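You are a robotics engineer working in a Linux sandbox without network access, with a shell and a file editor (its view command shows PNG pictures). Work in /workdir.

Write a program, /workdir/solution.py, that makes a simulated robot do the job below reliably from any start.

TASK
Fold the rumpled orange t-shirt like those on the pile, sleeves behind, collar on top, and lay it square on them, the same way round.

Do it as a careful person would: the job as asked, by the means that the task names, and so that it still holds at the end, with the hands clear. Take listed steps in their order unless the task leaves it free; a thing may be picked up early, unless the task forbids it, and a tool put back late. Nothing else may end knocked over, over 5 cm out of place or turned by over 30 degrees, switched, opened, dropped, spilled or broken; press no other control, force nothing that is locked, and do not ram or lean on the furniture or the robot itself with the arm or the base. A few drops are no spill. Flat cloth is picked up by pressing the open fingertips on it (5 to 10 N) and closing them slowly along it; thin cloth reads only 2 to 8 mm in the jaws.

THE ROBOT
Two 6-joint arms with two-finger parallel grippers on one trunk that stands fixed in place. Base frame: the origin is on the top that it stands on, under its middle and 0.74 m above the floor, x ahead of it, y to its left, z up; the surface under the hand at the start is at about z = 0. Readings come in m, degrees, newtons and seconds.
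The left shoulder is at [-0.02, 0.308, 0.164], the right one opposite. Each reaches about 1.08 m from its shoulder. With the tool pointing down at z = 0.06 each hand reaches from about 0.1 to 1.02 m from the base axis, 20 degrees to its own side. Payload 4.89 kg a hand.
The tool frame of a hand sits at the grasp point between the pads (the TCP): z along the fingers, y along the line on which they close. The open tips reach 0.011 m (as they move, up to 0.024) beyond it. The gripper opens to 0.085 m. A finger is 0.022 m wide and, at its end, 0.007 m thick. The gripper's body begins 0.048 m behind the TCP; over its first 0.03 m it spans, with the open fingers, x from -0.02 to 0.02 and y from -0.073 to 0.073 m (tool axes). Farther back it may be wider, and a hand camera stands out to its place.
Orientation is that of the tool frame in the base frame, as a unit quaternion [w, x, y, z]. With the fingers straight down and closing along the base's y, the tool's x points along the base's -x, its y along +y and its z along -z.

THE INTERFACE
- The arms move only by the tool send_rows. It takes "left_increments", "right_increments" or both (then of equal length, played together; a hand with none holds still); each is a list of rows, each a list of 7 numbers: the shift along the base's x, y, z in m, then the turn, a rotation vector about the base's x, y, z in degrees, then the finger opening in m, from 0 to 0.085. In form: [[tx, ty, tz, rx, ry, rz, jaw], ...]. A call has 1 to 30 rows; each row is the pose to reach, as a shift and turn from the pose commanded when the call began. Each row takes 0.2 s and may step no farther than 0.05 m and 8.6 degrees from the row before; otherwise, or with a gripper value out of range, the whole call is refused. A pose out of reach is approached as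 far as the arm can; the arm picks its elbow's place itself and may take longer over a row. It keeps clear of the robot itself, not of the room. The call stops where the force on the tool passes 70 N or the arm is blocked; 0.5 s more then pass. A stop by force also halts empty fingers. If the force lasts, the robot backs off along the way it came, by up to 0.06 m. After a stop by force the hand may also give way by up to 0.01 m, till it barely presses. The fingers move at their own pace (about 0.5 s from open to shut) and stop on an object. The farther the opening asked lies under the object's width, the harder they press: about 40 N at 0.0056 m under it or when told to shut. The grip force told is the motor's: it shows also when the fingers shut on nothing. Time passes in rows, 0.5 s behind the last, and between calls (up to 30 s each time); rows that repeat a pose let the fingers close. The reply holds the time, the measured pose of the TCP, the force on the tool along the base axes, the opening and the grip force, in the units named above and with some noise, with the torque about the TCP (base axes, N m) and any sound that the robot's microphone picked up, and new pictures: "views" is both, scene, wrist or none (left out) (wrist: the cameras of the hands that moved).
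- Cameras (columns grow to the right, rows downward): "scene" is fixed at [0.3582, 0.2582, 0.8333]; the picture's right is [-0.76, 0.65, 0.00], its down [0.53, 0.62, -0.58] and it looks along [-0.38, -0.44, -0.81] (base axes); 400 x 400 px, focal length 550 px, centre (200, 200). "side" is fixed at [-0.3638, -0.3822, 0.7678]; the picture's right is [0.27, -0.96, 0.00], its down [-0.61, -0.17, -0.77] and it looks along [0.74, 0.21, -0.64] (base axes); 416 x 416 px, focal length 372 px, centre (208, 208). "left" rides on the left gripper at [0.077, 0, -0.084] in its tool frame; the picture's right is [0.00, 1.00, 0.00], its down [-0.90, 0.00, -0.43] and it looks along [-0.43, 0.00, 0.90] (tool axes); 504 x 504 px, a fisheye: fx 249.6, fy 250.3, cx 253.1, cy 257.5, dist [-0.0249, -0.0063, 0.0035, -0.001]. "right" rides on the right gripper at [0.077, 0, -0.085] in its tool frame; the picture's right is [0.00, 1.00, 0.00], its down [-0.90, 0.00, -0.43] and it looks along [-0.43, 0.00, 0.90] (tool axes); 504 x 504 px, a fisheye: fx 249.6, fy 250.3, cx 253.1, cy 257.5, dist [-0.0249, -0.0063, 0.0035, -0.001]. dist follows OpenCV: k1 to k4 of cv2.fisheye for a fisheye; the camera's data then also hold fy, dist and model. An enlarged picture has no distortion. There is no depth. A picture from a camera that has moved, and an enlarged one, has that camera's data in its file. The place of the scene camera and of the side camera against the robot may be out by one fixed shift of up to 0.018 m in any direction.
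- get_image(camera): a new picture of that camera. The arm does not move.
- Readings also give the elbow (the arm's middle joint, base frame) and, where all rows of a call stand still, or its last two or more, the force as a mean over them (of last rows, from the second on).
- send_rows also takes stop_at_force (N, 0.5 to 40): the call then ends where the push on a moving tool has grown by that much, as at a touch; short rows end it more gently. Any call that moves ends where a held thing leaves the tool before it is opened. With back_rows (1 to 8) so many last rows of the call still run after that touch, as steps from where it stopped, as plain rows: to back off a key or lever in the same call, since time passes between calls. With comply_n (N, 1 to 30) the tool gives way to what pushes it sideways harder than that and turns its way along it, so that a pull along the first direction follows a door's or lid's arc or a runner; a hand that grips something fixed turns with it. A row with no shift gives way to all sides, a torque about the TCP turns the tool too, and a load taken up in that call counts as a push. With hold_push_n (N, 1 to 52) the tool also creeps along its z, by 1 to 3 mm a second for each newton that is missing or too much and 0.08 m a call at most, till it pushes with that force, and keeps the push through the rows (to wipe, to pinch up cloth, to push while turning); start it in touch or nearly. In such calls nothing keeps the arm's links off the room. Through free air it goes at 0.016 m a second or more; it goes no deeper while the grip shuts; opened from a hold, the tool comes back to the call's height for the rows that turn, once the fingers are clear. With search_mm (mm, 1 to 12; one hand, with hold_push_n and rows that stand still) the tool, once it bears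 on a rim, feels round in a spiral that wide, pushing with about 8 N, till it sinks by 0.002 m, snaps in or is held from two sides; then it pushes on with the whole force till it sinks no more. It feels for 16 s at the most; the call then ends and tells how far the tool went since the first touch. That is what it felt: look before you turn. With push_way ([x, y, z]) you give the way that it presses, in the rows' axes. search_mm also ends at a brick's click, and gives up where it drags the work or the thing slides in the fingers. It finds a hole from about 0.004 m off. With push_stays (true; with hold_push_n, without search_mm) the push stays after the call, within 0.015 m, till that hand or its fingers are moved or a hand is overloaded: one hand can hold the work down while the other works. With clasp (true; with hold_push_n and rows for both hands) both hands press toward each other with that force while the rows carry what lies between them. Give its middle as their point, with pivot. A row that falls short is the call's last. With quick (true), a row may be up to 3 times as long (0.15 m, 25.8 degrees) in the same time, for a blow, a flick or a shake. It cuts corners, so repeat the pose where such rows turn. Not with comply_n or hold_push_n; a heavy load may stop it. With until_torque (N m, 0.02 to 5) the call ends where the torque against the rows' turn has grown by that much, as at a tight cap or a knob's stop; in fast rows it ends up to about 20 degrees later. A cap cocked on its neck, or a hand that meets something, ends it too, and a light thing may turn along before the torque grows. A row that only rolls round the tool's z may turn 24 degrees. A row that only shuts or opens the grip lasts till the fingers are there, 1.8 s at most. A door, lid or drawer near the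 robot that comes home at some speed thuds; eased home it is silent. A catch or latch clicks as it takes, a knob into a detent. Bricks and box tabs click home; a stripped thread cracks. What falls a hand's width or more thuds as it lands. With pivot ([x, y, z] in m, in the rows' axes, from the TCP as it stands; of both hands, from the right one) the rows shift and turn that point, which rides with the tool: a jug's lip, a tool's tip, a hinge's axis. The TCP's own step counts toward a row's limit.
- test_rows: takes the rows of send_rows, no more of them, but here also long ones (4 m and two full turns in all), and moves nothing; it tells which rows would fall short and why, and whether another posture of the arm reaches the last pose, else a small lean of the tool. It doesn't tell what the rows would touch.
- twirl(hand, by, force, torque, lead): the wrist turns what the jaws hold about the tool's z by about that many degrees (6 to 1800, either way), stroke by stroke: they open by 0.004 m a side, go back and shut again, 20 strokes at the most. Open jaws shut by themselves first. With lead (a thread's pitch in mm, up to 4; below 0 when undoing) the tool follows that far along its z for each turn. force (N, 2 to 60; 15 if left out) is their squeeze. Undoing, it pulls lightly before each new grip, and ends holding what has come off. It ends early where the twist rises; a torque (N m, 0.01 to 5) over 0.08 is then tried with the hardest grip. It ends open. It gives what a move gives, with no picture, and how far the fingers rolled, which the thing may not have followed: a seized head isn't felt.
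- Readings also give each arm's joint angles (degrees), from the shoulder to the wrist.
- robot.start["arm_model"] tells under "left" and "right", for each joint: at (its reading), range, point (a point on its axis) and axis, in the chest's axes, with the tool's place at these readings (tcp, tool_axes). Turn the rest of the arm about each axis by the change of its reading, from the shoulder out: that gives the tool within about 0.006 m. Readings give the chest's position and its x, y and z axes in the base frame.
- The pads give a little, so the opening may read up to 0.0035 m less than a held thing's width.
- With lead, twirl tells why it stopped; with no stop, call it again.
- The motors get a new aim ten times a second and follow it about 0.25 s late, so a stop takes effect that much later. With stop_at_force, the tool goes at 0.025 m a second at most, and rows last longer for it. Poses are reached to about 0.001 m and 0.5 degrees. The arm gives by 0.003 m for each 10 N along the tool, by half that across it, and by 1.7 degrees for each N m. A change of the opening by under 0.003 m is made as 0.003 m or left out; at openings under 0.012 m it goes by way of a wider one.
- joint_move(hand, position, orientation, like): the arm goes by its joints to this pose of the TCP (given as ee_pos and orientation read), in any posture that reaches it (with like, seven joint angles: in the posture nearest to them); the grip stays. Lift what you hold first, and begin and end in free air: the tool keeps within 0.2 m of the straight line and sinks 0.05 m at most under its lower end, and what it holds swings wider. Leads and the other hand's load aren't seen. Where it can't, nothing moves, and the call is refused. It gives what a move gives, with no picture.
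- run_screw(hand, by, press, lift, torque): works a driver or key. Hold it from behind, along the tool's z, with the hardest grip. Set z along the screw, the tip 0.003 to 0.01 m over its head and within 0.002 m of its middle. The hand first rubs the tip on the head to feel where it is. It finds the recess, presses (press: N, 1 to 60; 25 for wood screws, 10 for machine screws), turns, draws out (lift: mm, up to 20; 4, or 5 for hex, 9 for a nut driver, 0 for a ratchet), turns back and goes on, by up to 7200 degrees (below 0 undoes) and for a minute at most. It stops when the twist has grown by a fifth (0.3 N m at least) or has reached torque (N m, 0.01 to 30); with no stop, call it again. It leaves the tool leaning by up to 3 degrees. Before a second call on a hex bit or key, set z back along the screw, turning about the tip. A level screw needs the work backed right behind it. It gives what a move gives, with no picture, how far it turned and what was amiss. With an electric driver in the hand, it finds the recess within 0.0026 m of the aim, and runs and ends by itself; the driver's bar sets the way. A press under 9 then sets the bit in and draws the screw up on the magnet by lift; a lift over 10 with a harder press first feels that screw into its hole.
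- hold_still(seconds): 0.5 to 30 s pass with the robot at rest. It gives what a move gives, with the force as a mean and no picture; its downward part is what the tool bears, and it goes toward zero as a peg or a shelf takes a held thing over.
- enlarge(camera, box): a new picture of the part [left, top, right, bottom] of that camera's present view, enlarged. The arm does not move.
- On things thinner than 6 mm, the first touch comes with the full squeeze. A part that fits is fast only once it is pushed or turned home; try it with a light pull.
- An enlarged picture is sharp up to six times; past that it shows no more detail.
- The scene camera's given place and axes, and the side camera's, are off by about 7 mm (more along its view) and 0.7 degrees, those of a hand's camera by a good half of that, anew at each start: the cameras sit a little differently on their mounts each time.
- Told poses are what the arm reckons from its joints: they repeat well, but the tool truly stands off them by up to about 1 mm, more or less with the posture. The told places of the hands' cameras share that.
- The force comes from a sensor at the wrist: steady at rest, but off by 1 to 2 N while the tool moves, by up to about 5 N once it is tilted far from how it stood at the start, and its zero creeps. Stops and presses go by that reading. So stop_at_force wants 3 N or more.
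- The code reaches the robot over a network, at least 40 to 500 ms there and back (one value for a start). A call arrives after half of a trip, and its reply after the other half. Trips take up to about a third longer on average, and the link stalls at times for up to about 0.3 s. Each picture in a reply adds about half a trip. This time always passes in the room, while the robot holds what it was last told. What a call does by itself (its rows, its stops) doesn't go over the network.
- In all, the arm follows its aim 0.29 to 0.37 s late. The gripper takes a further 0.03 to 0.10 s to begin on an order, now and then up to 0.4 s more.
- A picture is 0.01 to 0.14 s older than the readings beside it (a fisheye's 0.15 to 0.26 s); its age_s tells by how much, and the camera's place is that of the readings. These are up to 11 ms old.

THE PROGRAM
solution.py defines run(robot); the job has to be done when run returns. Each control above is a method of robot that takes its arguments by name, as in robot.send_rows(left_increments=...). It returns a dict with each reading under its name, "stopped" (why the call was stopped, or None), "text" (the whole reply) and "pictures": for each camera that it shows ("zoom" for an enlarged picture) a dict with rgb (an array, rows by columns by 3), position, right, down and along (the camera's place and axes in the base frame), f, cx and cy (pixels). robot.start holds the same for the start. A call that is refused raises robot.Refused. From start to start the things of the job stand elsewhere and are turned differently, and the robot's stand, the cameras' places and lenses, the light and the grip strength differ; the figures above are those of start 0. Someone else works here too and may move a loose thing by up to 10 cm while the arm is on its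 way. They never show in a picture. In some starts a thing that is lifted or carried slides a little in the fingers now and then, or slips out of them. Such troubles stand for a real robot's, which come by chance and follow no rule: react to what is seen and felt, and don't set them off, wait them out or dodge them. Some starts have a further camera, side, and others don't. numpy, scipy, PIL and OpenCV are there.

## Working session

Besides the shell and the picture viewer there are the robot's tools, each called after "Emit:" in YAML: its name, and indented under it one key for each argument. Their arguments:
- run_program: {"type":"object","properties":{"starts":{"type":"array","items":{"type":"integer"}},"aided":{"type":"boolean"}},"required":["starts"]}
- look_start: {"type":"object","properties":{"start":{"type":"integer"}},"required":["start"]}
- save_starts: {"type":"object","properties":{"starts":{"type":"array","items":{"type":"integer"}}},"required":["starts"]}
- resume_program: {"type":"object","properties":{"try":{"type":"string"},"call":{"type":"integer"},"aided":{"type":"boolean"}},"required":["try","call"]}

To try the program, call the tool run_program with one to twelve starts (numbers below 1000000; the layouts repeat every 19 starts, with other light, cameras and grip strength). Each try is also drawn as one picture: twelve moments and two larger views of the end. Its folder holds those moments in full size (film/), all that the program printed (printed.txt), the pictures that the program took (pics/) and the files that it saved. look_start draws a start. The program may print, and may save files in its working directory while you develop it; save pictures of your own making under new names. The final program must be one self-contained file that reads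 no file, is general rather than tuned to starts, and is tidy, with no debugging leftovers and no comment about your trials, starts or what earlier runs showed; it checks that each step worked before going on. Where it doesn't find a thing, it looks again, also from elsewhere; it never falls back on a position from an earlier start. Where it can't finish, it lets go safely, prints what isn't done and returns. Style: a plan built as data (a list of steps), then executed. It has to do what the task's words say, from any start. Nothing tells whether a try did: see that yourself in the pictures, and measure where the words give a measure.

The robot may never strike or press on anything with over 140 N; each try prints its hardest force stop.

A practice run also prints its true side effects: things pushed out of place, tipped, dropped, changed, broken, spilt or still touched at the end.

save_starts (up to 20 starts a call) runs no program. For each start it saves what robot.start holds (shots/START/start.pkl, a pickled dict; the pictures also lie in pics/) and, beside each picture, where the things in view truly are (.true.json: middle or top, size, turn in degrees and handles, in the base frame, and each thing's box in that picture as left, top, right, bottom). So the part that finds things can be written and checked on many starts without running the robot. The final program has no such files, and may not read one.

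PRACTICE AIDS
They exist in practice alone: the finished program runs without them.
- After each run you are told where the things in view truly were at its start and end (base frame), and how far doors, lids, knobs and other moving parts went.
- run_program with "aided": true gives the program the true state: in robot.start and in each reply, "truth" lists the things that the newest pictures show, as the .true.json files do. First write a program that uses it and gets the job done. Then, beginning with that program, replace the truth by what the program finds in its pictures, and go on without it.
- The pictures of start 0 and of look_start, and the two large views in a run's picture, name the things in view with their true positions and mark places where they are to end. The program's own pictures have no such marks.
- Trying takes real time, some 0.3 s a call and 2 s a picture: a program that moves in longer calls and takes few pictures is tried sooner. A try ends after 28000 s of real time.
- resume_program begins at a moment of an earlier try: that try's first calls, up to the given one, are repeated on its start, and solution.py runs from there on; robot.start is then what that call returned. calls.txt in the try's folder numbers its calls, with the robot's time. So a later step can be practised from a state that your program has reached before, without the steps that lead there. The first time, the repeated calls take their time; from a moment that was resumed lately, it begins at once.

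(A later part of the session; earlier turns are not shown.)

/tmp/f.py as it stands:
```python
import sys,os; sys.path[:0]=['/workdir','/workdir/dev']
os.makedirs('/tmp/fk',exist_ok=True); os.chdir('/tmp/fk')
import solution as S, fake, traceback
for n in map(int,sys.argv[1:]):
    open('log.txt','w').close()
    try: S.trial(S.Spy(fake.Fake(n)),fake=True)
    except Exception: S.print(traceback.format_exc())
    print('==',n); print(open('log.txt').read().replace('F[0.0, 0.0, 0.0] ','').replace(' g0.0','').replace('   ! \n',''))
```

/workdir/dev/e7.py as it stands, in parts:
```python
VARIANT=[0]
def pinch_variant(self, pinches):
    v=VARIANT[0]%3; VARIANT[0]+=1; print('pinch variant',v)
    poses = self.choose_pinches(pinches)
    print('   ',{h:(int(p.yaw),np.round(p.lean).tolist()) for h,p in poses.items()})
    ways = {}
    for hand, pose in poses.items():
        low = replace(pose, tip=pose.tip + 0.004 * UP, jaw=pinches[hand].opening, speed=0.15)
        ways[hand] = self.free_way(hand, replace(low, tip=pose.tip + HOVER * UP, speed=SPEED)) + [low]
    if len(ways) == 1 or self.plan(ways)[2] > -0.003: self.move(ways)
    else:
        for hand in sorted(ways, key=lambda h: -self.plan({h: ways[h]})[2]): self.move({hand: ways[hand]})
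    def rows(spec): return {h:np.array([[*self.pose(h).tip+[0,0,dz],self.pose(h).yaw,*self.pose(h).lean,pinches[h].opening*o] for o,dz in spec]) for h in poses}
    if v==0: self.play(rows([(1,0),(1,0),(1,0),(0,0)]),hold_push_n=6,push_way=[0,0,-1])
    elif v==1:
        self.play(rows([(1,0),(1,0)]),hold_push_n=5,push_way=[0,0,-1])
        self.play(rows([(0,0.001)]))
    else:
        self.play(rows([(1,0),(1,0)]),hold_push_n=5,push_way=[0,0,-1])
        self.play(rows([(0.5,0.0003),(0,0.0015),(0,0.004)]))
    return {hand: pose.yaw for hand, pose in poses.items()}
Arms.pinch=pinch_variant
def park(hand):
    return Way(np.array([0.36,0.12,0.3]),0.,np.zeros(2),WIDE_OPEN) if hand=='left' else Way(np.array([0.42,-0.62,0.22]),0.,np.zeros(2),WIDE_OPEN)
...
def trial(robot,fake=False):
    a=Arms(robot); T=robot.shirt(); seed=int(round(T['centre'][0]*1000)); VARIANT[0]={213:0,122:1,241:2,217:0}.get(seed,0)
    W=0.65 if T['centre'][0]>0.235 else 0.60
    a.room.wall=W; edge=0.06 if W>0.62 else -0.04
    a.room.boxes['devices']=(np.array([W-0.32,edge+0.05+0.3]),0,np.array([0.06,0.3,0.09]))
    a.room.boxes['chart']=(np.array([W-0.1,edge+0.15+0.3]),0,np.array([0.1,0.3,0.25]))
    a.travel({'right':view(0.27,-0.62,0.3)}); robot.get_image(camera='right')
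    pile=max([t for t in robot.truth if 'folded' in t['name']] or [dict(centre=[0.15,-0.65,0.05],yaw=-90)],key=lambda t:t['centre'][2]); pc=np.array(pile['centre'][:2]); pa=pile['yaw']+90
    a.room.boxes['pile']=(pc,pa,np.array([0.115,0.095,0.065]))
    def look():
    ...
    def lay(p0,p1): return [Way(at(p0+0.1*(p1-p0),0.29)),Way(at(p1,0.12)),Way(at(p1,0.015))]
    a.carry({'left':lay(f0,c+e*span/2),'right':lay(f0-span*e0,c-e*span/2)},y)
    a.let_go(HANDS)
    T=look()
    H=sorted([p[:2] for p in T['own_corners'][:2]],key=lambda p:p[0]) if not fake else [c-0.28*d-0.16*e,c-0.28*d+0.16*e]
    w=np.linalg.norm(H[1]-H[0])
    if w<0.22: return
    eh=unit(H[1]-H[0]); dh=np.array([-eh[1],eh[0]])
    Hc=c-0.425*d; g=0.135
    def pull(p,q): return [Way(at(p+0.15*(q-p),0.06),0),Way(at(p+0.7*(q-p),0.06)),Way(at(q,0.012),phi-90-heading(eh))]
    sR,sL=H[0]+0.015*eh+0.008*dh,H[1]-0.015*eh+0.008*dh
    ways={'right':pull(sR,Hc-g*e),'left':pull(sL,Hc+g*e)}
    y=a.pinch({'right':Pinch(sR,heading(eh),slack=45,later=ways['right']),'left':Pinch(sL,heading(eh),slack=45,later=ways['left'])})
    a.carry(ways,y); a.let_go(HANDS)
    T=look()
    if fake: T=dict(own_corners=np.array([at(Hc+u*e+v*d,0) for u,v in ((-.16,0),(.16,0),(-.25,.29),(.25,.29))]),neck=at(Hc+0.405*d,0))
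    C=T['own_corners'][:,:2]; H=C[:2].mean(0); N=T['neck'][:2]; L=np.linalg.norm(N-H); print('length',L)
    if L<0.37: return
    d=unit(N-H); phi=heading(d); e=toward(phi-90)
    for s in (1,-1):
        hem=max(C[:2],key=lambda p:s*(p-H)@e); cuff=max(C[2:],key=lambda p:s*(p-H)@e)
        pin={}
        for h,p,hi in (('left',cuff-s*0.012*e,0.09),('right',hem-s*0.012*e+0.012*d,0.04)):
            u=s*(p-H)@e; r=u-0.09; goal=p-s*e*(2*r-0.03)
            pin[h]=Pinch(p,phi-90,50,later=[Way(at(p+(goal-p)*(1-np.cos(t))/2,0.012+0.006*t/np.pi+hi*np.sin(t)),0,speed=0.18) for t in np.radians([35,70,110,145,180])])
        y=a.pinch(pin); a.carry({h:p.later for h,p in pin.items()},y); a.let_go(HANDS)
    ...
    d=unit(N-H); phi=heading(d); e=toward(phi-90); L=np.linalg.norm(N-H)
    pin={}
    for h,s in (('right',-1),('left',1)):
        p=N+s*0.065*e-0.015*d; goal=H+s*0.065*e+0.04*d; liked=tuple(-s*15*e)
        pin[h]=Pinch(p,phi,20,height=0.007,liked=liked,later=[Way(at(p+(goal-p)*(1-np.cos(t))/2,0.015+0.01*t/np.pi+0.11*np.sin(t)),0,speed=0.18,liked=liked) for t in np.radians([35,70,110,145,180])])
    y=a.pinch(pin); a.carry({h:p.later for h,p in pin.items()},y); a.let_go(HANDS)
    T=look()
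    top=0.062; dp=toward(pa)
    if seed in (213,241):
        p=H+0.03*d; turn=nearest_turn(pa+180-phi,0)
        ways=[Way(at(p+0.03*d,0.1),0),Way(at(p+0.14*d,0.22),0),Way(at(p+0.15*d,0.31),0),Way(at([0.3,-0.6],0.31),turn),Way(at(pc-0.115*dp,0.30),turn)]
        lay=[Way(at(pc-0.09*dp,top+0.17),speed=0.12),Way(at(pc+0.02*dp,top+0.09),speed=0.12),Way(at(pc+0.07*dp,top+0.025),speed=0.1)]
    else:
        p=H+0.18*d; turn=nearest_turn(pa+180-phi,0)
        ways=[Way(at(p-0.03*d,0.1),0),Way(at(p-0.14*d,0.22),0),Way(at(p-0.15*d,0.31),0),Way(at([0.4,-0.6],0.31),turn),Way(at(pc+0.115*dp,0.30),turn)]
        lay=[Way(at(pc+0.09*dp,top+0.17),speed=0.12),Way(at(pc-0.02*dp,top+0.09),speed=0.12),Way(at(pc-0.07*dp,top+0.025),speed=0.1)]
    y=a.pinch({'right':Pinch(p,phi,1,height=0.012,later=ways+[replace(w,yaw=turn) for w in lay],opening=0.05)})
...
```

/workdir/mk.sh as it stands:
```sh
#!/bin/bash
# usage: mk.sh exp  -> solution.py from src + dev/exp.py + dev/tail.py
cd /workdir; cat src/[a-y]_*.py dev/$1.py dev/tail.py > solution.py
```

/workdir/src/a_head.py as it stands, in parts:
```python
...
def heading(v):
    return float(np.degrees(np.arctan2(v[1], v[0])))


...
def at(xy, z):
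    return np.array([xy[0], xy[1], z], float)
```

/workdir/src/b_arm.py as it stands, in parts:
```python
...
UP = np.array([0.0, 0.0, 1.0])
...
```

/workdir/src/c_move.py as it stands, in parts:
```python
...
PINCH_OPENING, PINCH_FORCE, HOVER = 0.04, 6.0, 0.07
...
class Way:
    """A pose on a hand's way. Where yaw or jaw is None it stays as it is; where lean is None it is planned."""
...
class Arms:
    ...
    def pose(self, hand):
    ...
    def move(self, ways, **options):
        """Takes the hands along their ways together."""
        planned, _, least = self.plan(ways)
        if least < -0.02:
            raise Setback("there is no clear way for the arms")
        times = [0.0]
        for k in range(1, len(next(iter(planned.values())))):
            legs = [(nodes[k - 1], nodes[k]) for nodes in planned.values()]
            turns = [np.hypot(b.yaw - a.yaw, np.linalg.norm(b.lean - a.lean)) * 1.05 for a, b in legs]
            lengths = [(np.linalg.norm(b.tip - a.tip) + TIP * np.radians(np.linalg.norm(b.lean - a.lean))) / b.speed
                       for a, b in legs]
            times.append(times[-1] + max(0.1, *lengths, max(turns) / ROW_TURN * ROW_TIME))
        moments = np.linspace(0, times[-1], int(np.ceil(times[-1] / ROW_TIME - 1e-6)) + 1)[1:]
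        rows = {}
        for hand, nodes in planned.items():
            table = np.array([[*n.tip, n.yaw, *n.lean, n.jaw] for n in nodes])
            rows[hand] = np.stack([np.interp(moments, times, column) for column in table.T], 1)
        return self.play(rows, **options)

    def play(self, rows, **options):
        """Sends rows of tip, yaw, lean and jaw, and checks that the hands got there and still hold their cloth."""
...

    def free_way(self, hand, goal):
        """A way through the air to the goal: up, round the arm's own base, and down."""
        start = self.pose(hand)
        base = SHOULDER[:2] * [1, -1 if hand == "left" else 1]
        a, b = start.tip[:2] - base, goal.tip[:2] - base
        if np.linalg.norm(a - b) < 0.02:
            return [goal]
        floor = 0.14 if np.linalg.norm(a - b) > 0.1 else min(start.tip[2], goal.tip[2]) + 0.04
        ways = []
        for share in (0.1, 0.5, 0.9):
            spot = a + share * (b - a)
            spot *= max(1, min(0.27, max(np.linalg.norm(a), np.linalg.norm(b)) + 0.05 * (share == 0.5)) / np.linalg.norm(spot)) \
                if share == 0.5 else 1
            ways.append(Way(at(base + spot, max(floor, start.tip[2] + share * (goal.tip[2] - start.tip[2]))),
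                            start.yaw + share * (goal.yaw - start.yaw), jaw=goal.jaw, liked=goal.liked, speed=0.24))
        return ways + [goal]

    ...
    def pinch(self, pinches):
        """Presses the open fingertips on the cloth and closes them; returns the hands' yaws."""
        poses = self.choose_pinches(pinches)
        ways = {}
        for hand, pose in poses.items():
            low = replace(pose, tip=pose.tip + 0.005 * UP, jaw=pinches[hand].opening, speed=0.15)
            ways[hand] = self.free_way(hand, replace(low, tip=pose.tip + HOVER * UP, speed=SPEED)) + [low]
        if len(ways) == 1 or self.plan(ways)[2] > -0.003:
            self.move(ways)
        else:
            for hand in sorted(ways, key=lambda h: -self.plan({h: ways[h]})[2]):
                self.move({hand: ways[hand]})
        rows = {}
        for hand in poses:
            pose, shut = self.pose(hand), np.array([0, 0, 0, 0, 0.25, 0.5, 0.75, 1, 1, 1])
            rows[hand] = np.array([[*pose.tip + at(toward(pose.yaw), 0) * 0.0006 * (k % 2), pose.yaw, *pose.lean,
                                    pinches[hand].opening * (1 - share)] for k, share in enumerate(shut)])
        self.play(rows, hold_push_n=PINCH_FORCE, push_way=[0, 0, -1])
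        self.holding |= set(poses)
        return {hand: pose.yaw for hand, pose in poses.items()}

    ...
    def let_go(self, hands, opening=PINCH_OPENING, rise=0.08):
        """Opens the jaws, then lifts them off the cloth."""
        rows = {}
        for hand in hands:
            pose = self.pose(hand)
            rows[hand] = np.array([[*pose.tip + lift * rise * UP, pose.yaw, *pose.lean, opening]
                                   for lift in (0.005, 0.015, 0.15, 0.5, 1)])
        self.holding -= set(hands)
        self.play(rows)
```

```bash
cd /workdir; python3 - <<'E'
s=open('src/c_move.py').read()
old=s[s.index("        rows = {}\n        for hand in poses:\n            pose, shut"):s.index("        self.holding |= set(poses)")]
new='''        self.play(self.on_the_spot(poses, [0, 0, 0]), hold_push_n=PINCH_FORCE, push_way=[0, 0, -1])
        self.play(self.on_the_spot(poses, [0.0005], jaw=0.0))
'''
s=s.replace(old,new).replace("pose.tip + 0.005 * UP, jaw=pinches","pose.tip + 0.004 * UP, jaw=pinches")
old=s[s.index("        rows = {}\n        for hand in hands:\n            pose = self.pose(hand)"):]
new='''        self.holding -= set(hands)
        self.play(self.on_the_spot(hands, rise * np.array([0.005, 0.015, 0.15, 0.5, 1]), jaw=opening))
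'''
s=s.replace(old,new)
s=s.replace('''    def free_way(self, hand, goal):''','''    def on_the_spot(self, hands, lifts, jaw=None):
        """Rows that only lift the hands from where they are."""
        poses = {hand: self.pose(hand) for hand in hands}
        return {hand: np.array([[*pose.tip + lift * UP, pose.yaw, *pose.lean, pose.jaw if jaw is None else jaw]
                                for lift in lifts]) for hand, pose in poses.items()}

    def free_way(self, hand, goal):''')
open('src/c_move.py','w').write(s)
e=open('dev/e7.py').read()
e=e[e.index('def park'):]
e=e.replace("; VARIANT[0]={213:0,122:1,241:2,217:0}.get(seed,0)","")
e=e.replace("Hc=c-0.425*d; g=0.135","Hc=c-0.425*d; g=min(0.132,w/2-0.02)")
e=e.replace("""    def pull(p,q): return [Way(at(p+0.15*(q-p),0.06),0),Way(at(p+0.7*(q-p),0.06)),Way(at(q,0.012),phi-90-heading(eh))]
""","""    top,fwd=(0.33,0.28) if seed in (217,267) else (0.45,0.41); tw=phi-90-heading(eh)
    def pull(p,q): return [Way(at(p+0.25*(q+fwd*d-p),0.45*top),0),Way(at(q+fwd*d,top),tw),Way(at(q+(fwd-0.02)*d,top-0.03),tw,speed=0.1),Way(at(q+0.04*d,0.05),tw),Way(at(q,0.012),tw,speed=0.15)]
""")
e=e.replace("if seed in (213,241):","if seed in (213,241,267):")
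e=e.replace("if L<0.37: return","if L<0.36: return")
open('dev/e8.py','w').write(e)
E
./mk.sh e8; python3 /tmp/f.py 0 3 16 | grep -v '^#.*pic' | cut -c1-170
```

```text
== 0
#1 t=1.9 real=0 cpu=0.0 n=6 R [0.273, -0.62, 0.322] w0.085 
#3 t=3.6 real=0 cpu=0.0 n=5 R [0.38, -0.76, 0.222] w0.085 
#4 t=6.1 real=0 cpu=0.1 n=9 L [0.29, -0.11, 0.031] w0.04 
#5 t=7.4 real=0 cpu=0.0 n=3 L [0.29, -0.11, 0.031] w0.04 
#6 t=8.3 real=0 cpu=0.0 n=1 L [0.29, -0.11, 0.031] w0.004 
#7 t=14.6 real=0 cpu=0.1 n=28 L [0.524, -0.38, 0.072] w0.004 
#8 t=17.7 real=0 cpu=0.0 n=12 R [0.253, -0.24, 0.322] w0.085 
#10 t=20.0 real=0 cpu=0.2 n=8 R [0.163, -0.17, 0.03] w0.04 
#11 t=21.3 real=0 cpu=0.0 n=3 R [0.163, -0.17, 0.03] w0.04 
#12 t=22.2 real=0 cpu=0.0 n=1 R [0.163, -0.17, 0.031] w0.004 
#13 t=24.9 real=0 cpu=0.0 n=10 L [0.538, -0.267, 0.379] w0.004 R [0.173, -0.374, 0.38] w0.004 
#14 t=25.8 real=0 cpu=0.0 n=1 R [0.13, -0.385, 0.38] w0.004 
span 0.437
#15 t=29.1 real=0 cpu=0.0 n=13 L [0.491, -0.005, 0.034] w0.004 R [0.069, -0.11, 0.037] w0.004 
#16 t=30.8 real=0 cpu=0.0 n=5 L [0.491, -0.005, 0.114] w0.04 R [0.069, -0.11, 0.117] w0.04 
#17 t=34.1 real=0 cpu=0.1 n=13 L [0.36, 0.12, 0.322] w0.085 R [0.363, -0.25, 0.362] w0.085 
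    [[0.222, -0.146, 0.001], [0.16, -0.173, 0.001], [0.122, -0.189, 0.005], [0.295, -0.107, 0.001]] [ 0.099 -0.148  0.001] 0.073
#19 t=37.6 real=0 cpu=0.4 n=14 L [0.489, -0.273, 0.03] w0.04 R [0.215, -0.342, 0.029] w0.04 
#20 t=38.9 real=0 cpu=0.0 n=3 L [0.489, -0.273, 0.03] w0.04 R [0.215, -0.342, 0.029] w0.04 
#21 t=39.8 real=0 cpu=0.0 n=1 L [0.489, -0.273, 0.031] w0.004 R [0.215, -0.342, 0.029] w0.004 
#22 t=46.1 real=0 cpu=0.1 n=28 L [0.511, -0.423, 0.033] w0.004 R [0.266, -0.495, 0.034] w0.004 
#23 t=47.8 real=0 cpu=0.0 n=5 L [0.511, -0.423, 0.113] w0.04 R [0.266, -0.495, 0.114] w0.04 
#24 t=51.3 real=0 cpu=0.1 n=14 L [0.36, 0.12, 0.322] w0.085 R [0.363, -0.25, 0.362] w0.085 
    [[0.222, -0.146, 0.001], [0.16, -0.173, 0.001], [0.122, -0.189, 0.005], [0.295, -0.107, 0.001]] [ 0.099 -0.148  0.001] 0.073
length 0.4050000000000001
#26 t=54.4 real=0 cpu=0.4 n=12 L [0.54, -0.126, 0.029] w0.04 R [0.528, -0.409, 0.03] w0.04 
#27 t=55.7 real=0 cpu=0.0 n=3 L [0.54, -0.126, 0.029] w0.04 R [0.528, -0.409, 0.03] w0.04 
#28 t=56.6 real=0 cpu=0.0 n=1 L [0.54, -0.126, 0.029] w0.004 R [0.528, -0.409, 0.031] w0.004 
#29 t=59.5 real=0 cpu=0.0 n=11 L [0.288, -0.188, 0.041] w0.004 R [0.447, -0.433, 0.041] w0.004 
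#30 t=61.2 real=0 cpu=0.0 n=5 L [0.288, -0.188, 0.121] w0.04 R [0.447, -0.433, 0.12] w0.04 
#31 t=63.7 real=0 cpu=0.0 n=9 L [0.36, 0.12, 0.322] w0.085 R [0.363, -0.25, 0.362] w0.085 
    [[0.222, -0.146, 0.001], [0.16, -0.173, 0.001], [0.122, -0.189, 0.005], [0.295, -0.107, 0.001]] [ 0.099 -0.148  0.001] 0.073
   clearance -0.026 left node 10/10 other [ 0.09 -0.24  0.01] -124 [-18. -26.]
#33 t=66.8 real=0 cpu=0.5 n=12 R [0.247, -0.493, 0.03] w0.04 
#34 t=72.3 real=0 cpu=0.0 n=24 L [0.092, -0.232, 0.027] w0.04 
#35 t=73.6 real=0 cpu=0.0 n=3 L [0.092, -0.232, 0.027] w0.04 R [0.247, -0.493, 0.03] w0.04 
#36 t=74.5 real=0 cpu=0.0 n=1 L [0.092, -0.232, 0.028] w0.004 R [0.247, -0.493, 0.03] w0.004 
#37 t=77.6 real=0 cpu=0.0 n=12 L [0.342, -0.17, 0.04] w0.004 R [0.327, -0.465, 0.041] w0.004 
#38 t=79.3 real=0 cpu=0.0 n=5 L [0.342, -0.17, 0.12] w0.04 R [0.327, -0.465, 0.12] w0.04 
#39 t=83.4 real=0 cpu=0.1 n=17 L [0.36, 0.12, 0.322] w0.085 R [0.363, -0.25, 0.362] w0.085 
    [[0.222, -0.146, 0.001], [0.16, -0.173, 0.001], [0.122, -0.189, 0.005], [0.295, -0.107, 0.001]] [ 0.099 -0.148  0.001] 0.073
#41 t=88.7 real=0 cpu=0.4 n=23 L [0.347, -0.071, 0.033] w0.04 R [0.217, -0.103, 0.032] w0.04 
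#42 t=90.0 real=0 cpu=0.0 n=3 L [0.347, -0.071, 0.033] w0.04 R [0.217, -0.103, 0.032] w0.04 
#43 t=90.9 real=0 cpu=0.0 n=1 L [0.347, -0.071, 0.033] w0.004 R [0.217, -0.103, 0.032] w0.004 
#44 t=94.4 real=0 cpu=0.1 n=14 L [0.445, -0.396, 0.045] w0.004 R [0.317, -0.439, 0.048] w0.004 
#45 t=96.1 real=0 cpu=0.0 n=5 L [0.445, -0.396, 0.125] w0.04 R [0.317, -0.439, 0.128] w0.04 
#46 t=100.8 real=0 cpu=0.1 n=20 L [0.36, 0.12, 0.322] w0.085 R [0.363, -0.25, 0.362] w0.085 
    [[0.222, -0.146, 0.001], [0.16, -0.173, 0.001], [0.122, -0.189, 0.005], [0.295, -0.107, 0.001]] [ 0.099 -0.148  0.001] 0.073
#48 t=106.5 real=0 cpu=0.1 n=25 R [0.382, -0.432, 0.038] w0.05 
#49 t=107.8 real=0 cpu=0.0 n=3 R [0.382, -0.432, 0.038] w0.05 
#50 t=108.7 real=0 cpu=0.0 n=1 R [0.382, -0.432, 0.039] w0.004 
#51 t=111.0 real=0 cpu=0.0 n=8 R [0.343, -0.287, 0.332] w0.004 
#52 t=114.1 real=0 cpu=0.0 n=12 L [0.262, 0.016, 0.218] w0.085 
#54 t=118.0 real=0 cpu=0.0 n=16 R [0.035, -0.65, 0.322] w0.004 
#55 t=121.3 real=0 cpu=0.0 n=13 R [0.22, -0.65, 0.109] w0.004 
#56 t=123.0 real=0 cpu=0.0 n=5 R [0.22, -0.65, 0.189] w0.04 
#57 t=126.3 real=0 cpu=0.0 n=13 R [0.273, -0.65, 0.302] w0.085 
{'name': array('orange t-shirt', dtype='<U14'), 'centre': array([ 0.213, -0.163,  0.026]), 'corners': array([[ 0.163, -0.269,  0.005],
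       [ 0.283, -0.236,  0.031],
       [ 0.316, -0.076,  0.008],
       [ 0.109, -0.115,  0.008]]), 'top_z': array(0.073), 'own_corners': array([[ 0.222, -0.146,  0.001],
       [ 0.16 , -0.173,  0.001],
       [ 0.122, -0.189,  0.005],
       [ 0.295, -0.107,  0.001]]), 'lies_open': array(0.24), 'neck': array([ 0.099, -0.148,  0.001]), 'box': array([ 75, -15, 237, 130])}

== 3
#1 t=1.7 real=0 cpu=0.0 n=5 R [0.273, -0.62, 0.322] w0.085 g0.1 
#3 t=3.4 real=0 cpu=0.0 n=5 R [0.38, -0.76, 0.222] w0.085 g0.1 
#4 t=6.1 real=0 cpu=0.1 n=10 L [0.176, -0.091, 0.031] w0.04 g0.2 
#5 t=7.4 real=0 cpu=0.0 n=3 L [0.176, -0.091, 0.031] w0.04 g0.2 
#6 t=8.3 real=0 cpu=0.0 n=1 L [0.176, -0.091, 0.031] w0.004 g0.2 
#7 t=14.2 real=0 cpu=0.1 n=26 L [0.524, -0.38, 0.072] w0.004 g0.2 
#8 t=17.3 real=0 cpu=0.0 n=12 R [0.253, -0.24, 0.322] w0.085 g0.1 
#10 t=19.6 real=0 cpu=0.1 n=8 R [0.163, -0.17, 0.03] w0.04 g0.1 
#11 t=20.9 real=0 cpu=0.0 n=3 R [0.163, -0.17, 0.03] w0.04 g0.1 
#12 t=21.8 real=0 cpu=0.0 n=1 R [0.163, -0.17, 0.031] w0.004 g0.1 
#13 t=24.5 real=0 cpu=0.0 n=10 L [0.538, -0.267, 0.379] w0.004 g0.2 R [0.173, -0.374, 0.38] w0.004 g0.1 
#14 t=25.4 real=0 cpu=0.0 n=1 R [0.13, -0.385, 0.38] w0.004 g0.1 
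span 0.437
#15 t=28.7 real=0 cpu=0.0 n=13 L [0.491, -0.005, 0.034] w0.004 g0.2 R [0.069, -0.11, 0.037] w0.004 g0.1 
#16 t=30.4 real=0 cpu=0.0 n=5 L [0.491, -0.005, 0.114] w0.04 g0.2 R [0.069, -0.11, 0.117] w0.04 g0.1 
#17 t=33.7 real=0 cpu=0.1 n=13 L [0.36, 0.12, 0.322] w0.085 g0.2 R [0.363, -0.25, 0.362] w0.085 g0.1 
    [[0.125, -0.148, 0.001], [0.076, -0.193, 0.001], [0.045, -0.222, 0.005], [0.18, -0.087, 0.001]] [ 0.01  -0.191  0.001] 0.073
#19 t=37.2 real=0 cpu=0.6 n=14 L [0.489, -0.273, 0.03] w0.04 g0.2 R [0.215, -0.342, 0.029] w0.04 g0.1 
#20 t=38.5 real=0 cpu=0.0 n=3 L [0.489, -0.273, 0.03] w0.04 g0.2 R [0.215, -0.342, 0.029] w0.04 g0.1 
#21 t=39.4 real=0 cpu=0.0 n=1 L [0.489, -0.273, 0.031] w0.004 g0.2 R [0.215, -0.342, 0.029] w0.004 g0.1 
#22 t=45.7 real=0 cpu=0.1 n=28 L [0.511, -0.423, 0.033] w0.004 g0.2 R [0.266, -0.495, 0.034] w0.004 g0.1 
#23 t=47.4 real=0 cpu=0.0 n=5 L [0.511, -0.423, 0.113] w0.04 g0.2 R [0.266, -0.495, 0.114] w0.04 g0.1 
#24 t=50.9 real=0 cpu=0.1 n=14 L [0.36, 0.12, 0.322] w0.085 g0.2 R [0.363, -0.25, 0.362] w0.085 g0.1 
    [[0.125, -0.148, 0.001], [0.076, -0.193, 0.001], [0.045, -0.222, 0.005], [0.18, -0.087, 0.001]] [ 0.01  -0.191  0.001] 0.073
length 0.4050000000000001
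#26 t=54.0 real=0 cpu=0.6 n=12 L [0.54, -0.126, 0.029] w0.04 g0.2 R [0.528, -0.409, 0.03] w0.04 g0.1 
#27 t=55.3 real=0 cpu=0.0 n=3 L [0.54, -0.126, 0.029] w0.04 g0.2 R [0.528, -0.409, 0.03] w0.04 g0.1 
#28 t=56.2 real=0 cpu=0.0 n=1 L [0.54, -0.126, 0.029] w0.004 g0.2 R [0.528, -0.409, 0.031] w0.004 g0.1 
#29 t=59.1 real=0 cpu=0.1 n=11 L [0.288, -0.188, 0.041] w0.004 g0.2 R [0.447, -0.433, 0.041] w0.004 g0.1 
#30 t=60.8 real=0 cpu=0.0 n=5 L [0.288, -0.188, 0.121] w0.04 g0.2 R [0.447, -0.433, 0.12] w0.04 g0.1 
#31 t=63.3 real=0 cpu=0.1 n=9 L [0.36, 0.12, 0.322] w0.085 g0.2 R [0.363, -0.25, 0.362] w0.085 g0.1 
    [[0.125, -0.148, 0.001], [0.076, -0.193, 0.001], [0.045, -0.222, 0.005], [0.18, -0.087, 0.001]] [ 0.01  -0.191  0.001] 0.073
   clearance -0.026 left node 10/10 other [ 0.09 -0.24  0.01] -124 [-18. -26.]
#33 t=66.8 real=0 cpu=0.7 n=14 R [0.247, -0.499, 0.027] w0.04 g0.1 
#34 t=72.3 real=0 cpu=0.0 n=24 L [0.092, -0.232, 0.027] w0.04 g0.2 
#35 t=73.6 real=0 cpu=0.0 n=3 L [0.092, -0.232, 0.027] w0.04 g0.2 R [0.247, -0.499, 0.027] w0.04 g0.1 
#36 t=74.5 real=0 cpu=0.0 n=1 L [0.092, -0.232, 0.028] w0.004 g0.2 R [0.247, -0.499, 0.028] w0.004 g0.1 
#37 t=77.6 real=0 cpu=0.1 n=12 L [0.342, -0.17, 0.04] w0.004 g0.2 R [0.327, -0.465, 0.041] w0.004 g0.1 
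#38 t=79.3 real=0 cpu=0.0 n=5 L [0.342, -0.17, 0.12] w0.04 g0.2 R [0.327, -0.465, 0.12] w0.04 g0.1 
#39 t=83.4 real=0 cpu=0.1 n=17 L [0.36, 0.12, 0.322] w0.085 g0.2 R [0.363, -0.25, 0.362] w0.085 g0.1 
    [[0.125, -0.148, 0.001], [0.076, -0.193, 0.001], [0.045, -0.222, 0.005], [0.18, -0.087, 0.001]] [ 0.01  -0.191  0.001] 0.073
#41 t=88.7 real=0 cpu=0.4 n=23 L [0.347, -0.071, 0.033] w0.04 g0.2 R [0.217, -0.103, 0.032] w0.04 g0.1 
#42 t=90.0 real=0 cpu=0.0 n=3 L [0.347, -0.071, 0.033] w0.04 g0.2 R [0.217, -0.103, 0.032] w0.04 g0.1 
#43 t=90.9 real=0 cpu=0.0 n=1 L [0.347, -0.071, 0.033] w0.004 g0.2 R [0.217, -0.103, 0.032] w0.004 g0.1 
#44 t=94.4 real=0 cpu=0.1 n=14 L [0.445, -0.396, 0.045] w0.004 g0.2 R [0.317, -0.439, 0.048] w0.004 g0.1 
#45 t=96.1 real=0 cpu=0.0 n=5 L [0.445, -0.396, 0.125] w0.04 g0.2 R [0.317, -0.439, 0.128] w0.04 g0.1 
#46 t=100.8 real=0 cpu=0.1 n=20 L [0.36, 0.12, 0.322] w0.085 g0.2 R [0.363, -0.25, 0.362] w0.085 g0.1 
    [[0.125, -0.148, 0.001], [0.076, -0.193, 0.001], [0.045, -0.222, 0.005], [0.18, -0.087, 0.001]] [ 0.01  -0.191  0.001] 0.073
#48 t=106.5 real=0 cpu=0.1 n=25 R [0.343, -0.287, 0.038] w0.05 g0.1 
#49 t=107.8 real=0 cpu=0.0 n=3 R [0.343, -0.287, 0.038] w0.05 g0.1 
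#50 t=108.7 real=0 cpu=0.0 n=1 R [0.343, -0.287, 0.039] w0.004 g0.1 
#51 t=111.0 real=0 cpu=0.0 n=8 R [0.382, -0.432, 0.332] w0.004 g0.1 
#52 t=114.3 real=0 cpu=0.0 n=13 L [0.301, -0.129, 0.218] w0.085 g0.2 
#54 t=117.6 real=0 cpu=0.0 n=13 R [0.282, -0.766, 0.322] w0.004 g0.1 
#55 t=120.9 real=0 cpu=0.0 n=13 R [0.102, -0.721, 0.109] w0.004 g0.1 
#56 t=122.6 real=0 cpu=0.0 n=5 R [0.102, -0.721, 0.189] w0.04 g0.1 
#57 t=126.3 real=0 cpu=0.0 n=15 R [0.293, -0.738, 0.302] w0.085 g0.1 
{'name': array('orange t-shirt', dtype='<U14'), 'centre': array([ 0.122, -0.167,  0.026]), 'corners': array([[ 0.11 , -0.283,  0.005],
       [ 0.212, -0.212,  0.031],
       [ 0.191, -0.05 ,  0.008],
       [ 0.008, -0.156,  0.008]]), 'top_z': array(0.073), 'own_corners': array([[ 0.125, -0.148,  0.001],
       [ 0.076, -0.193,  0.001],
       [ 0.045, -0.222,  0.005],
       [ 0.18 , -0.087,  0.001]]), 'lies_open': array(0.24), 'neck': array([ 0.01 , -0.191,  0.001]), 'box': array([ 91, -12, 245, 118])}

== 16
#1 t=1.9 real=0 cpu=0.0 n=6 R [0.273, -0.62, 0.322] w0.085 g0.1 
#3 t=3.6 real=0 cpu=0.0 n=5 R [0.38, -0.76, 0.222] w0.085 g0.1 
#4 t=5.7 real=0 cpu=0.1 n=7 L [0.325, -0.094, 0.031] w0.04 
#5 t=7.0 real=0 cpu=0.0 n=3 L [0.325, -0.094, 0.031] w0.04 
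#6 t=7.9 real=0 cpu=0.0 n=1 L [0.325, -0.094, 0.031] w0.004 
#7 t=14.6 real=0 cpu=0.1 n=30 L [0.548, -0.36, 0.097] w0.004 
#8 t=15.5 real=0 cpu=0.0 n=1 L [0.574, -0.377, 0.071] w0.004 
#9 t=18.6 real=0 cpu=0.0 n=12 R [0.253, -0.24, 0.322] w0.085 g0.1 
#11 t=21.1 real=0 cpu=0.1 n=9 R [0.16, -0.17, 0.031] w0.04 g0.1 
#12 t=22.4 real=0 cpu=0.0 n=3 R [0.16, -0.17, 0.031] w0.04 g0.1 
#13 t=23.3 real=0 cpu=0.0 n=1 R [0.16, -0.17, 0.031] w0.004 g0.1 
#14 t=26.2 real=0 cpu=0.0 n=11 L [0.588, -0.267, 0.379] w0.004 R [0.223, -0.374, 0.38] w0.004 g0.1 
#15 t=27.1 real=0 cpu=0.0 n=1 R [0.18, -0.385, 0.38] w0.004 g0.1 
span 0.43700000000000006
#16 t=30.2 real=0 cpu=0.1 n=12 L [0.541, 0.02, 0.037] w0.004 R [0.122, -0.09, 0.037] w0.004 g0.1 
#17 t=31.9 real=0 cpu=0.0 n=5 L [0.541, 0.02, 0.117] w0.04 R [0.122, -0.09, 0.117] w0.04 g0.1 
#18 t=35.0 real=0 cpu=0.1 n=12 L [0.36, 0.12, 0.322] w0.085 R [0.363, -0.25, 0.362] w0.085 g0.1 
    [[0.252, -0.119, 0.001], [0.187, -0.135, 0.001], [0.146, -0.145, 0.005], [0.33, -0.092, 0.001]] [ 0.13  -0.101  0.001] 0.073
#20 t=38.7 real=0 cpu=0.4 n=15 L [0.54, -0.252, 0.03] w0.04 R [0.261, -0.324, 0.03] w0.04 g0.1 
#21 t=40.0 real=0 cpu=0.0 n=3 L [0.54, -0.252, 0.03] w0.04 R [0.261, -0.324, 0.03] w0.04 g0.1 
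#22 t=40.9 real=0 cpu=0.0 n=1 L [0.54, -0.252, 0.031] w0.004 R [0.261, -0.324, 0.03] w0.004 g0.1 
#23 t=47.2 real=0 cpu=0.1 n=28 L [0.561, -0.403, 0.033] w0.004 R [0.319, -0.475, 0.034] w0.004 g0.1 
#24 t=48.9 real=0 cpu=0.0 n=5 L [0.561, -0.403, 0.113] w0.04 R [0.319, -0.475, 0.114] w0.04 g0.1 
#25 t=52.4 real=0 cpu=0.1 n=14 L [0.36, 0.12, 0.322] w0.085 R [0.363, -0.25, 0.362] w0.085 g0.1 
    [[0.252, -0.119, 0.001], [0.187, -0.135, 0.001], [0.146, -0.145, 0.005], [0.33, -0.092, 0.001]] [ 0.13  -0.101  0.001] 0.073
length 0.4050000000000001
#27 t=55.5 real=0 cpu=0.4 n=12 L [0.589, -0.096, 0.03] w0.04 R [0.578, -0.389, 0.03] w0.04 g0.1 
#28 t=56.8 real=0 cpu=0.0 n=3 L [0.589, -0.096, 0.03] w0.04 R [0.578, -0.389, 0.03] w0.04 g0.1 
#29 t=57.7 real=0 cpu=0.0 n=1 L [0.589, -0.096, 0.03] w0.004 R [0.578, -0.389, 0.031] w0.004 g0.1 
#30 t=60.4 real=0 cpu=0.0 n=10 L [0.338, -0.168, 0.041] w0.004 R [0.497, -0.413, 0.041] w0.004 g0.1 
#31 t=62.1 real=0 cpu=0.0 n=5 L [0.338, -0.168, 0.121] w0.04 R [0.497, -0.413, 0.12] w0.04 g0.1 
#32 t=64.4 real=0 cpu=0.0 n=8 L [0.36, 0.12, 0.322] w0.085 R [0.363, -0.25, 0.362] w0.085 g0.1 
    [[0.252, -0.119, 0.001], [0.187, -0.135, 0.001], [0.146, -0.145, 0.005], [0.33, -0.092, 0.001]] [ 0.13  -0.101  0.001] 0.073
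   clearance -0.004 left node 9/9 other [ 0.14 -0.22  0.01] -108 [-10. -30.]
   clearance -0.004 right node 9/9 other [ 0.29 -0.47  0.01] -108 [-3. -8.]
   clearance -0.002 right node 7/7 pile [ 0.29 -0.47  0.01] -108 [-3. -8.]
#34 t=68.9 real=0 cpu=0.5 n=19 L [0.139, -0.211, 0.027] w0.04 
   clearance -0.004 right node 6/7 other [ 0.29 -0.47  0.07] -108 [-3. -8.]
#35 t=74.0 real=0 cpu=0.0 n=22 R [0.295, -0.464, 0.03] w0.04 g0.1 
#36 t=75.3 real=0 cpu=0.0 n=3 L [0.139, -0.211, 0.027] w0.04 R [0.295, -0.464, 0.03] w0.04 g0.1 
#37 t=76.2 real=0 cpu=0.0 n=1 L [0.139, -0.211, 0.028] w0.004 R [0.295, -0.464, 0.031] w0.004 g0.1 
   clearance -0.004 left node 0/6 other [ 0.14 -0.22  0.01] -108 [-10. -30.]
   clearance -0.004 right node 0/6 other [ 0.29 -0.47  0.01] -108 [-3. -8.]
#38 t=79.1 real=0 cpu=0.0 n=11 L [0.392, -0.153, 0.041] w0.004 R [0.377, -0.445, 0.041] w0.004 g0.1 
#39 t=80.8 real=0 cpu=0.0 n=5 L [0.392, -0.153, 0.121] w0.04 R [0.377, -0.445, 0.12] w0.04 g0.1 
#40 t=84.5 real=0 cpu=0.0 n=15 L [0.36, 0.12, 0.322] w0.085 R [0.363, -0.25, 0.362] w0.085 g0.1 
    [[0.252, -0.119, 0.001], [0.187, -0.135, 0.001], [0.146, -0.145, 0.005], [0.33, -0.092, 0.001]] [ 0.13  -0.101  0.001] 0.073
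#42 t=90.2 real=0 cpu=0.3 n=25 L [0.405, -0.046, 0.033] w0.04 R [0.267, -0.083, 0.032] w0.04 g0.1 
#43 t=91.5 real=0 cpu=0.0 n=3 L [0.405, -0.046, 0.033] w0.04 R [0.267, -0.083, 0.032] w0.04 g0.1 
#44 t=92.4 real=0 cpu=0.0 n=1 L [0.405, -0.046, 0.034] w0.004 R [0.267, -0.083, 0.032] w0.004 g0.1 
#45 t=95.7 real=0 cpu=0.1 n=13 L [0.496, -0.379, 0.046] w0.004 R [0.364, -0.422, 0.047] w0.004 g0.1 
#46 t=97.4 real=0 cpu=0.0 n=5 L [0.496, -0.379, 0.126] w0.04 R [0.364, -0.422, 0.127] w0.04 g0.1 
#47 t=102.7 real=0 cpu=0.1 n=23 L [0.36, 0.12, 0.322] w0.085 R [0.363, -0.25, 0.362] w0.085 g0.1 
    [[0.252, -0.119, 0.001], [0.187, -0.135, 0.001], [0.146, -0.145, 0.005], [0.33, -0.092, 0.001]] [ 0.13  -0.101  0.001] 0.073
#49 t=108.4 real=0 cpu=0.1 n=25 R [0.432, -0.412, 0.038] w0.05 g0.1 
#50 t=109.7 real=0 cpu=0.0 n=3 R [0.432, -0.412, 0.038] w0.05 g0.1 
#51 t=110.6 real=0 cpu=0.0 n=1 R [0.432, -0.412, 0.039] w0.004 g0.1 
#52 t=112.9 real=0 cpu=0.0 n=8 R [0.393, -0.27, 0.332] w0.004 g0.1 
#53 t=116.0 real=0 cpu=0.0 n=12 L [0.312, 0.036, 0.218] w0.085 
#55 t=120.1 real=0 cpu=0.0 n=17 R [0.12, -0.63, 0.322] w0.004 g0.1 
#56 t=123.4 real=0 cpu=0.0 n=13 R [0.297, -0.576, 0.109] w0.004 g0.1 
#57 t=125.1 real=0 cpu=0.0 n=5 R [0.297, -0.576, 0.189] w0.04 g0.1 
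#58 t=128.0 real=0 cpu=0.0 n=11 R [0.353, -0.596, 0.302] w0.085 g0.1 
{'name': array('orange t-shirt', dtype='<U14'), 'centre': array([ 0.241, -0.134,  0.026]), 'corners': array([[ 0.298, -0.216,  0.031],
       [ 0.357, -0.065,  0.008],
       [ 0.145, -0.069,  0.008],
       [ 0.174, -0.23 ,  0.005]]), 'top_z': array(0.073), 'own_corners': array([[ 0.252, -0.119,  0.001],
       [ 0.187, -0.135,  0.001],
       [ 0.146, -0.145,  0.005],
       [ 0.33 , -0.092,  0.001]]), 'lies_open': array(0.24), 'neck': array([ 0.13 , -0.101,  0.001]), 'box': array([116,  25, 256, 190])}
```

Emit:
run_program:
  starts: [0,3,16,7,13,2]
  aided: true

```text
start 0: the program ran to its end; ended at 147 s after 57 calls; force stops 0; side effects: none; picture: runs/010_start0/film.png
truly, at the start (base frame, m): orange t-shirt middle [0.213, -0.163, 0.026], its own corners (two of the hem, then the upper outer ends) [[0.222, -0.146, 0.001], [0.16, -0.173, 0.001], [0.122, -0.189, 0.005], [0.295, -0.107, 0.001]], the middle of its top edge [0.099, -0.148, 0.001], 24% lying open; yellow plug middle [0.164, 0.022, 0.008], turned -90.0 degrees
truly, at the end (base frame, m): orange t-shirt middle [0.111, -0.622, 0.064], its own corners (two of the hem, then the upper outer ends) [[0.208, -0.468, 0.004], [0.241, -0.556, 0.018], [-0.011, -0.69, 0.036], [0.088, -0.681, 0.067]], the middle of its top edge [0.193, -0.707, 0.071], 29% lying open; yellow plug middle [0.164, 0.022, 0.008], turned -90.0 degrees; yellow lead middle [0.13, 0.076, 0.003]; yellow plug middle [0.164, 0.13, 0.008], turned -90.0 degrees; white plug middle [0.167, 0.174, 0.008], turned -90.0 degrees; folded orange t-shirt middle [0.121, -0.683, 0.052], turned -106.0 degrees; folded orange t-shirt middle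 [0.129, -0.691, 0.031], turned -105.0 degrees; folded orange t-shirt middle [0.125, -0.683, 0.01], turned -107.0 degrees; white lead middle [0.13, 0.229, 0.003]

start 3: the program ran to its end; ended at 90 s after 33 calls; force stops 0; side effects: none; picture: runs/010_start3/film.png
truly, at the start (base frame, m): orange t-shirt middle [0.122, -0.167, 0.026], its own corners (two of the hem, then the upper outer ends) [[0.125, -0.148, 0.001], [0.076, -0.193, 0.001], [0.045, -0.222, 0.005], [0.18, -0.087, 0.001]], the middle of its top edge [0.01, -0.191, 0.001], 24% lying open; yellow plug middle [0.164, -0.028, 0.008], turned -90.0 degrees; yellow plug middle [0.164, 0.08, 0.008], turned -90.0 degrees; white plug middle [0.167, 0.124, 0.008], turned -90.0 degrees; yellow lead middle [0.13, 0.026, 0.003]; folded orange t-shirt middle [0.17, -0.738, 0.052], turned -104.0 degrees
truly, at the end (base frame, m): orange t-shirt middle [0.321, -0.264, 0.008], its own corners (two of the hem, then the upper outer ends) [[0.49, -0.435, 0.002], [0.265, -0.508, 0.011], [0.171, -0.22, 0.001], [0.337, -0.152, 0.021]], the middle of its top edge [0.292, -0.072, 0.002], 68% lying open; yellow plug middle [0.164, -0.028, 0.008], turned -90.0 degrees; yellow lead middle [0.13, 0.026, 0.003]; yellow plug middle [0.164, 0.08, 0.008], turned -90.0 degrees; folded orange t-shirt middle [0.17, -0.738, 0.052], turned -104.0 degrees; folded orange t-shirt middle [0.179, -0.748, 0.031], turned -103.0 degrees; folded orange t-shirt middle [0.174, -0.739, 0.01], turned -105.0 degrees; white plug middle [0.167, 0.124, 0.008], turned -90.0 degrees; white lead middle [0.13, 0.179, 0.003]; white plug middle [0.167, 0.232, 0.008], turned -90.0 degrees

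start 16: the program ran to its end; ended at 168 s after 58 calls; force stops 0; side effects: none; picture: runs/010_start16/film.png
truly, at the start (base frame, m): orange t-shirt middle [0.241, -0.134, 0.026], its own corners (two of the hem, then the upper outer ends) [[0.252, -0.119, 0.001], [0.187, -0.135, 0.001], [0.146, -0.145, 0.005], [0.33, -0.092, 0.001]], the middle of its top edge [0.13, -0.101, 0.001], 24% lying open; folded orange t-shirt middle [0.226, -0.602, 0.052], turned -71.0 degrees; folded orange t-shirt middle [0.237, -0.601, 0.031], turned -70.0 degrees; yellow plug middle [0.214, 0.072, 0.008], turned -90.0 degrees; folded orange t-shirt middle [0.23, -0.596, 0.01], turned -73.0 degrees; yellow lead middle [0.18, 0.126, 0.003]; yellow plug middle [0.214, 0.18, 0.008], turned -90.0 degrees; white plug middle [0.216, 0.224, 0.008], turned -90.0 degrees
truly, at the end (base frame, m): orange t-shirt middle [0.257, -0.589, 0.073], its own corners (two of the hem, then the upper outer ends) [[0.432, -0.554, 0.008], [0.355, -0.553, 0.011], [0.123, -0.674, 0.057], [0.254, -0.64, 0.063]], the middle of its top edge [0.28, -0.583, 0.081], 24% lying open; yellow plug middle [0.214, 0.072, 0.008], turned -90.0 degrees; yellow lead middle [0.18, 0.126, 0.003]; folded orange t-shirt middle [0.224, -0.605, 0.052], turned -70.0 degrees; folded orange t-shirt middle [0.234, -0.604, 0.031], turned -69.0 degrees; folded orange t-shirt middle [0.229, -0.597, 0.01], turned -72.0 degrees

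start 7: the program ran to its end; ended at 140 s after 57 calls; force stops 0; side effects: none; picture: runs/010_start7/film.png
truly, at the start (base frame, m): orange t-shirt middle [0.217, -0.18, 0.026], its own corners (two of the hem, then the upper outer ends) [[0.227, -0.164, 0.001], [0.164, -0.186, 0.001], [0.124, -0.2, 0.005], [0.302, -0.13, 0.001]], the middle of its top edge [0.104, -0.158, 0.001], 23% lying open; folded orange t-shirt middle [0.063, -0.622, 0.052], turned -89.0 degrees; yellow plug middle [0.164, 0.022, 0.008], turned -90.0 degrees; folded orange t-shirt middle [0.076, -0.622, 0.031], turned -88.0 degrees; folded orange t-shirt middle [0.067, -0.619, 0.01], turned -90.0 degrees; yellow plug middle [0.164, 0.13, 0.008], turned -90.0 degrees
truly, at the end (base frame, m): orange t-shirt middle [0.108, -0.625, 0.076], its own corners (two of the hem, then the upper outer ends) [[0.182, -0.629, 0.02], [0.171, -0.624, 0.064], [0.125, -0.676, 0.063], [0.162, -0.526, 0.002]], the middle of its top edge [0.166, -0.681, 0.068], 26% lying open; folded orange t-shirt middle [0.06, -0.615, 0.052], turned -104.0 degrees; folded orange t-shirt middle [0.072, -0.617, 0.031], turned -98.0 degrees; yellow plug middle [0.164, 0.022, 0.008], turned -90.0 degrees; folded orange t-shirt middle [0.065, -0.62, 0.01], turned -86.0 degrees; yellow lead middle [0.13, 0.076, 0.003]; yellow plug middle [0.164, 0.13, 0.008], turned -90.0 degrees; white plug middle [0.166, 0.174, 0.008], turned -90.0 degrees

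start 13: the program ran to its end; ended at 159 s after 57 calls; force stops 0; side effects: none; picture: runs/010_start13/film.png
truly, at the start (base frame, m): orange t-shirt middle [0.267, -0.086, 0.026], its own corners (two of the hem, then the upper outer ends) [[0.272, -0.068, 0.001], [0.217, -0.105, 0.001], [0.182, -0.129, 0.005], [0.336, -0.015, 0.001]], the middle of its top edge [0.152, -0.094, 0.001], 24% lying open; yellow plug middle [0.214, 0.072, 0.008], turned -90.0 degrees; folded orange t-shirt middle [0.159, -0.631, 0.052], turned -98.0 degrees; folded orange t-shirt middle [0.169, -0.64, 0.031], turned -97.0 degrees; yellow plug middle [0.214, 0.18, 0.008], turned -90.0 degrees; yellow lead middle [0.18, 0.126, 0.003]; folded orange t-shirt middle [0.163, -0.636, 0.01], turned -100.0 degrees; white plug middle [0.216, 0.224, 0.008], turned -90.0 degrees
truly, at the end (base frame, m): orange t-shirt middle [0.387, -0.34, 0.016], its own corners (two of the hem, then the upper outer ends) [[0.549, -0.427, 0.002], [0.362, -0.483, 0.017], [0.319, -0.368, 0.026], [0.419, -0.296, 0.045]], the middle of its top edge [0.326, -0.368, 0.031], 33% lying open; yellow plug middle [0.214, 0.072, 0.008], turned -90.0 degrees; yellow lead middle [0.18, 0.126, 0.003]; yellow plug middle [0.214, 0.18, 0.008], turned -90.0 degrees; folded orange t-shirt middle [0.159, -0.631, 0.052], turned -98.0 degrees; folded orange t-shirt middle [0.169, -0.64, 0.031], turned -97.0 degrees; white plug middle [0.216, 0.224, 0.008], turned -90.0 degrees; folded orange t-shirt middle [0.163, -0.636, 0.01], turned -100.0 degrees; white lead middle [0.18, 0.279, 0.003]; white plug middle [0.216, 0.332, 0.008], turned -90.0 degrees

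start 2: the program ran to its end; ended at 150 s after 57 calls; force stops 0; side effects: none; picture: runs/010_start2/film.png
truly, at the start (base frame, m): orange t-shirt middle [0.255, -0.074, 0.026], its own corners (two of the hem, then the upper outer ends) [[0.261, -0.056, 0.001], [0.204, -0.091, 0.001], [0.168, -0.113, 0.005], [0.327, -0.006, 0.001]], the middle of its top edge [0.14, -0.076, 0.001], 24% lying open; yellow plug middle [0.214, 0.072, 0.008], turned -90.0 degrees; yellow lead middle [0.18, 0.126, 0.003]; yellow plug middle [0.214, 0.18, 0.008], turned -90.0 degrees; white plug middle [0.217, 0.224, 0.008], turned -90.0 degrees
truly, at the end (base frame, m): orange t-shirt middle [0.176, -0.635, 0.085], its own corners (two of the hem, then the upper outer ends) [[0.262, -0.598, 0.042], [0.277, -0.657, 0.027], [0.245, -0.719, 0.069], [0.196, -0.535, 0.063]], the middle of its top edge [0.225, -0.616, 0.096], 22% lying open; folded orange t-shirt middle [0.146, -0.652, 0.052], turned -75.0 degrees; folded orange t-shirt middle [0.158, -0.649, 0.031], turned -74.0 degrees; yellow plug middle [0.214, 0.072, 0.008], turned -90.0 degrees; folded orange t-shirt middle [0.151, -0.643, 0.01], turned -77.0 degrees; yellow lead middle [0.18, 0.126, 0.003]; yellow plug middle [0.214, 0.18, 0.008], turned -90.0 degrees; white plug middle [0.217, 0.224, 0.008], turned -90.0 degrees
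```

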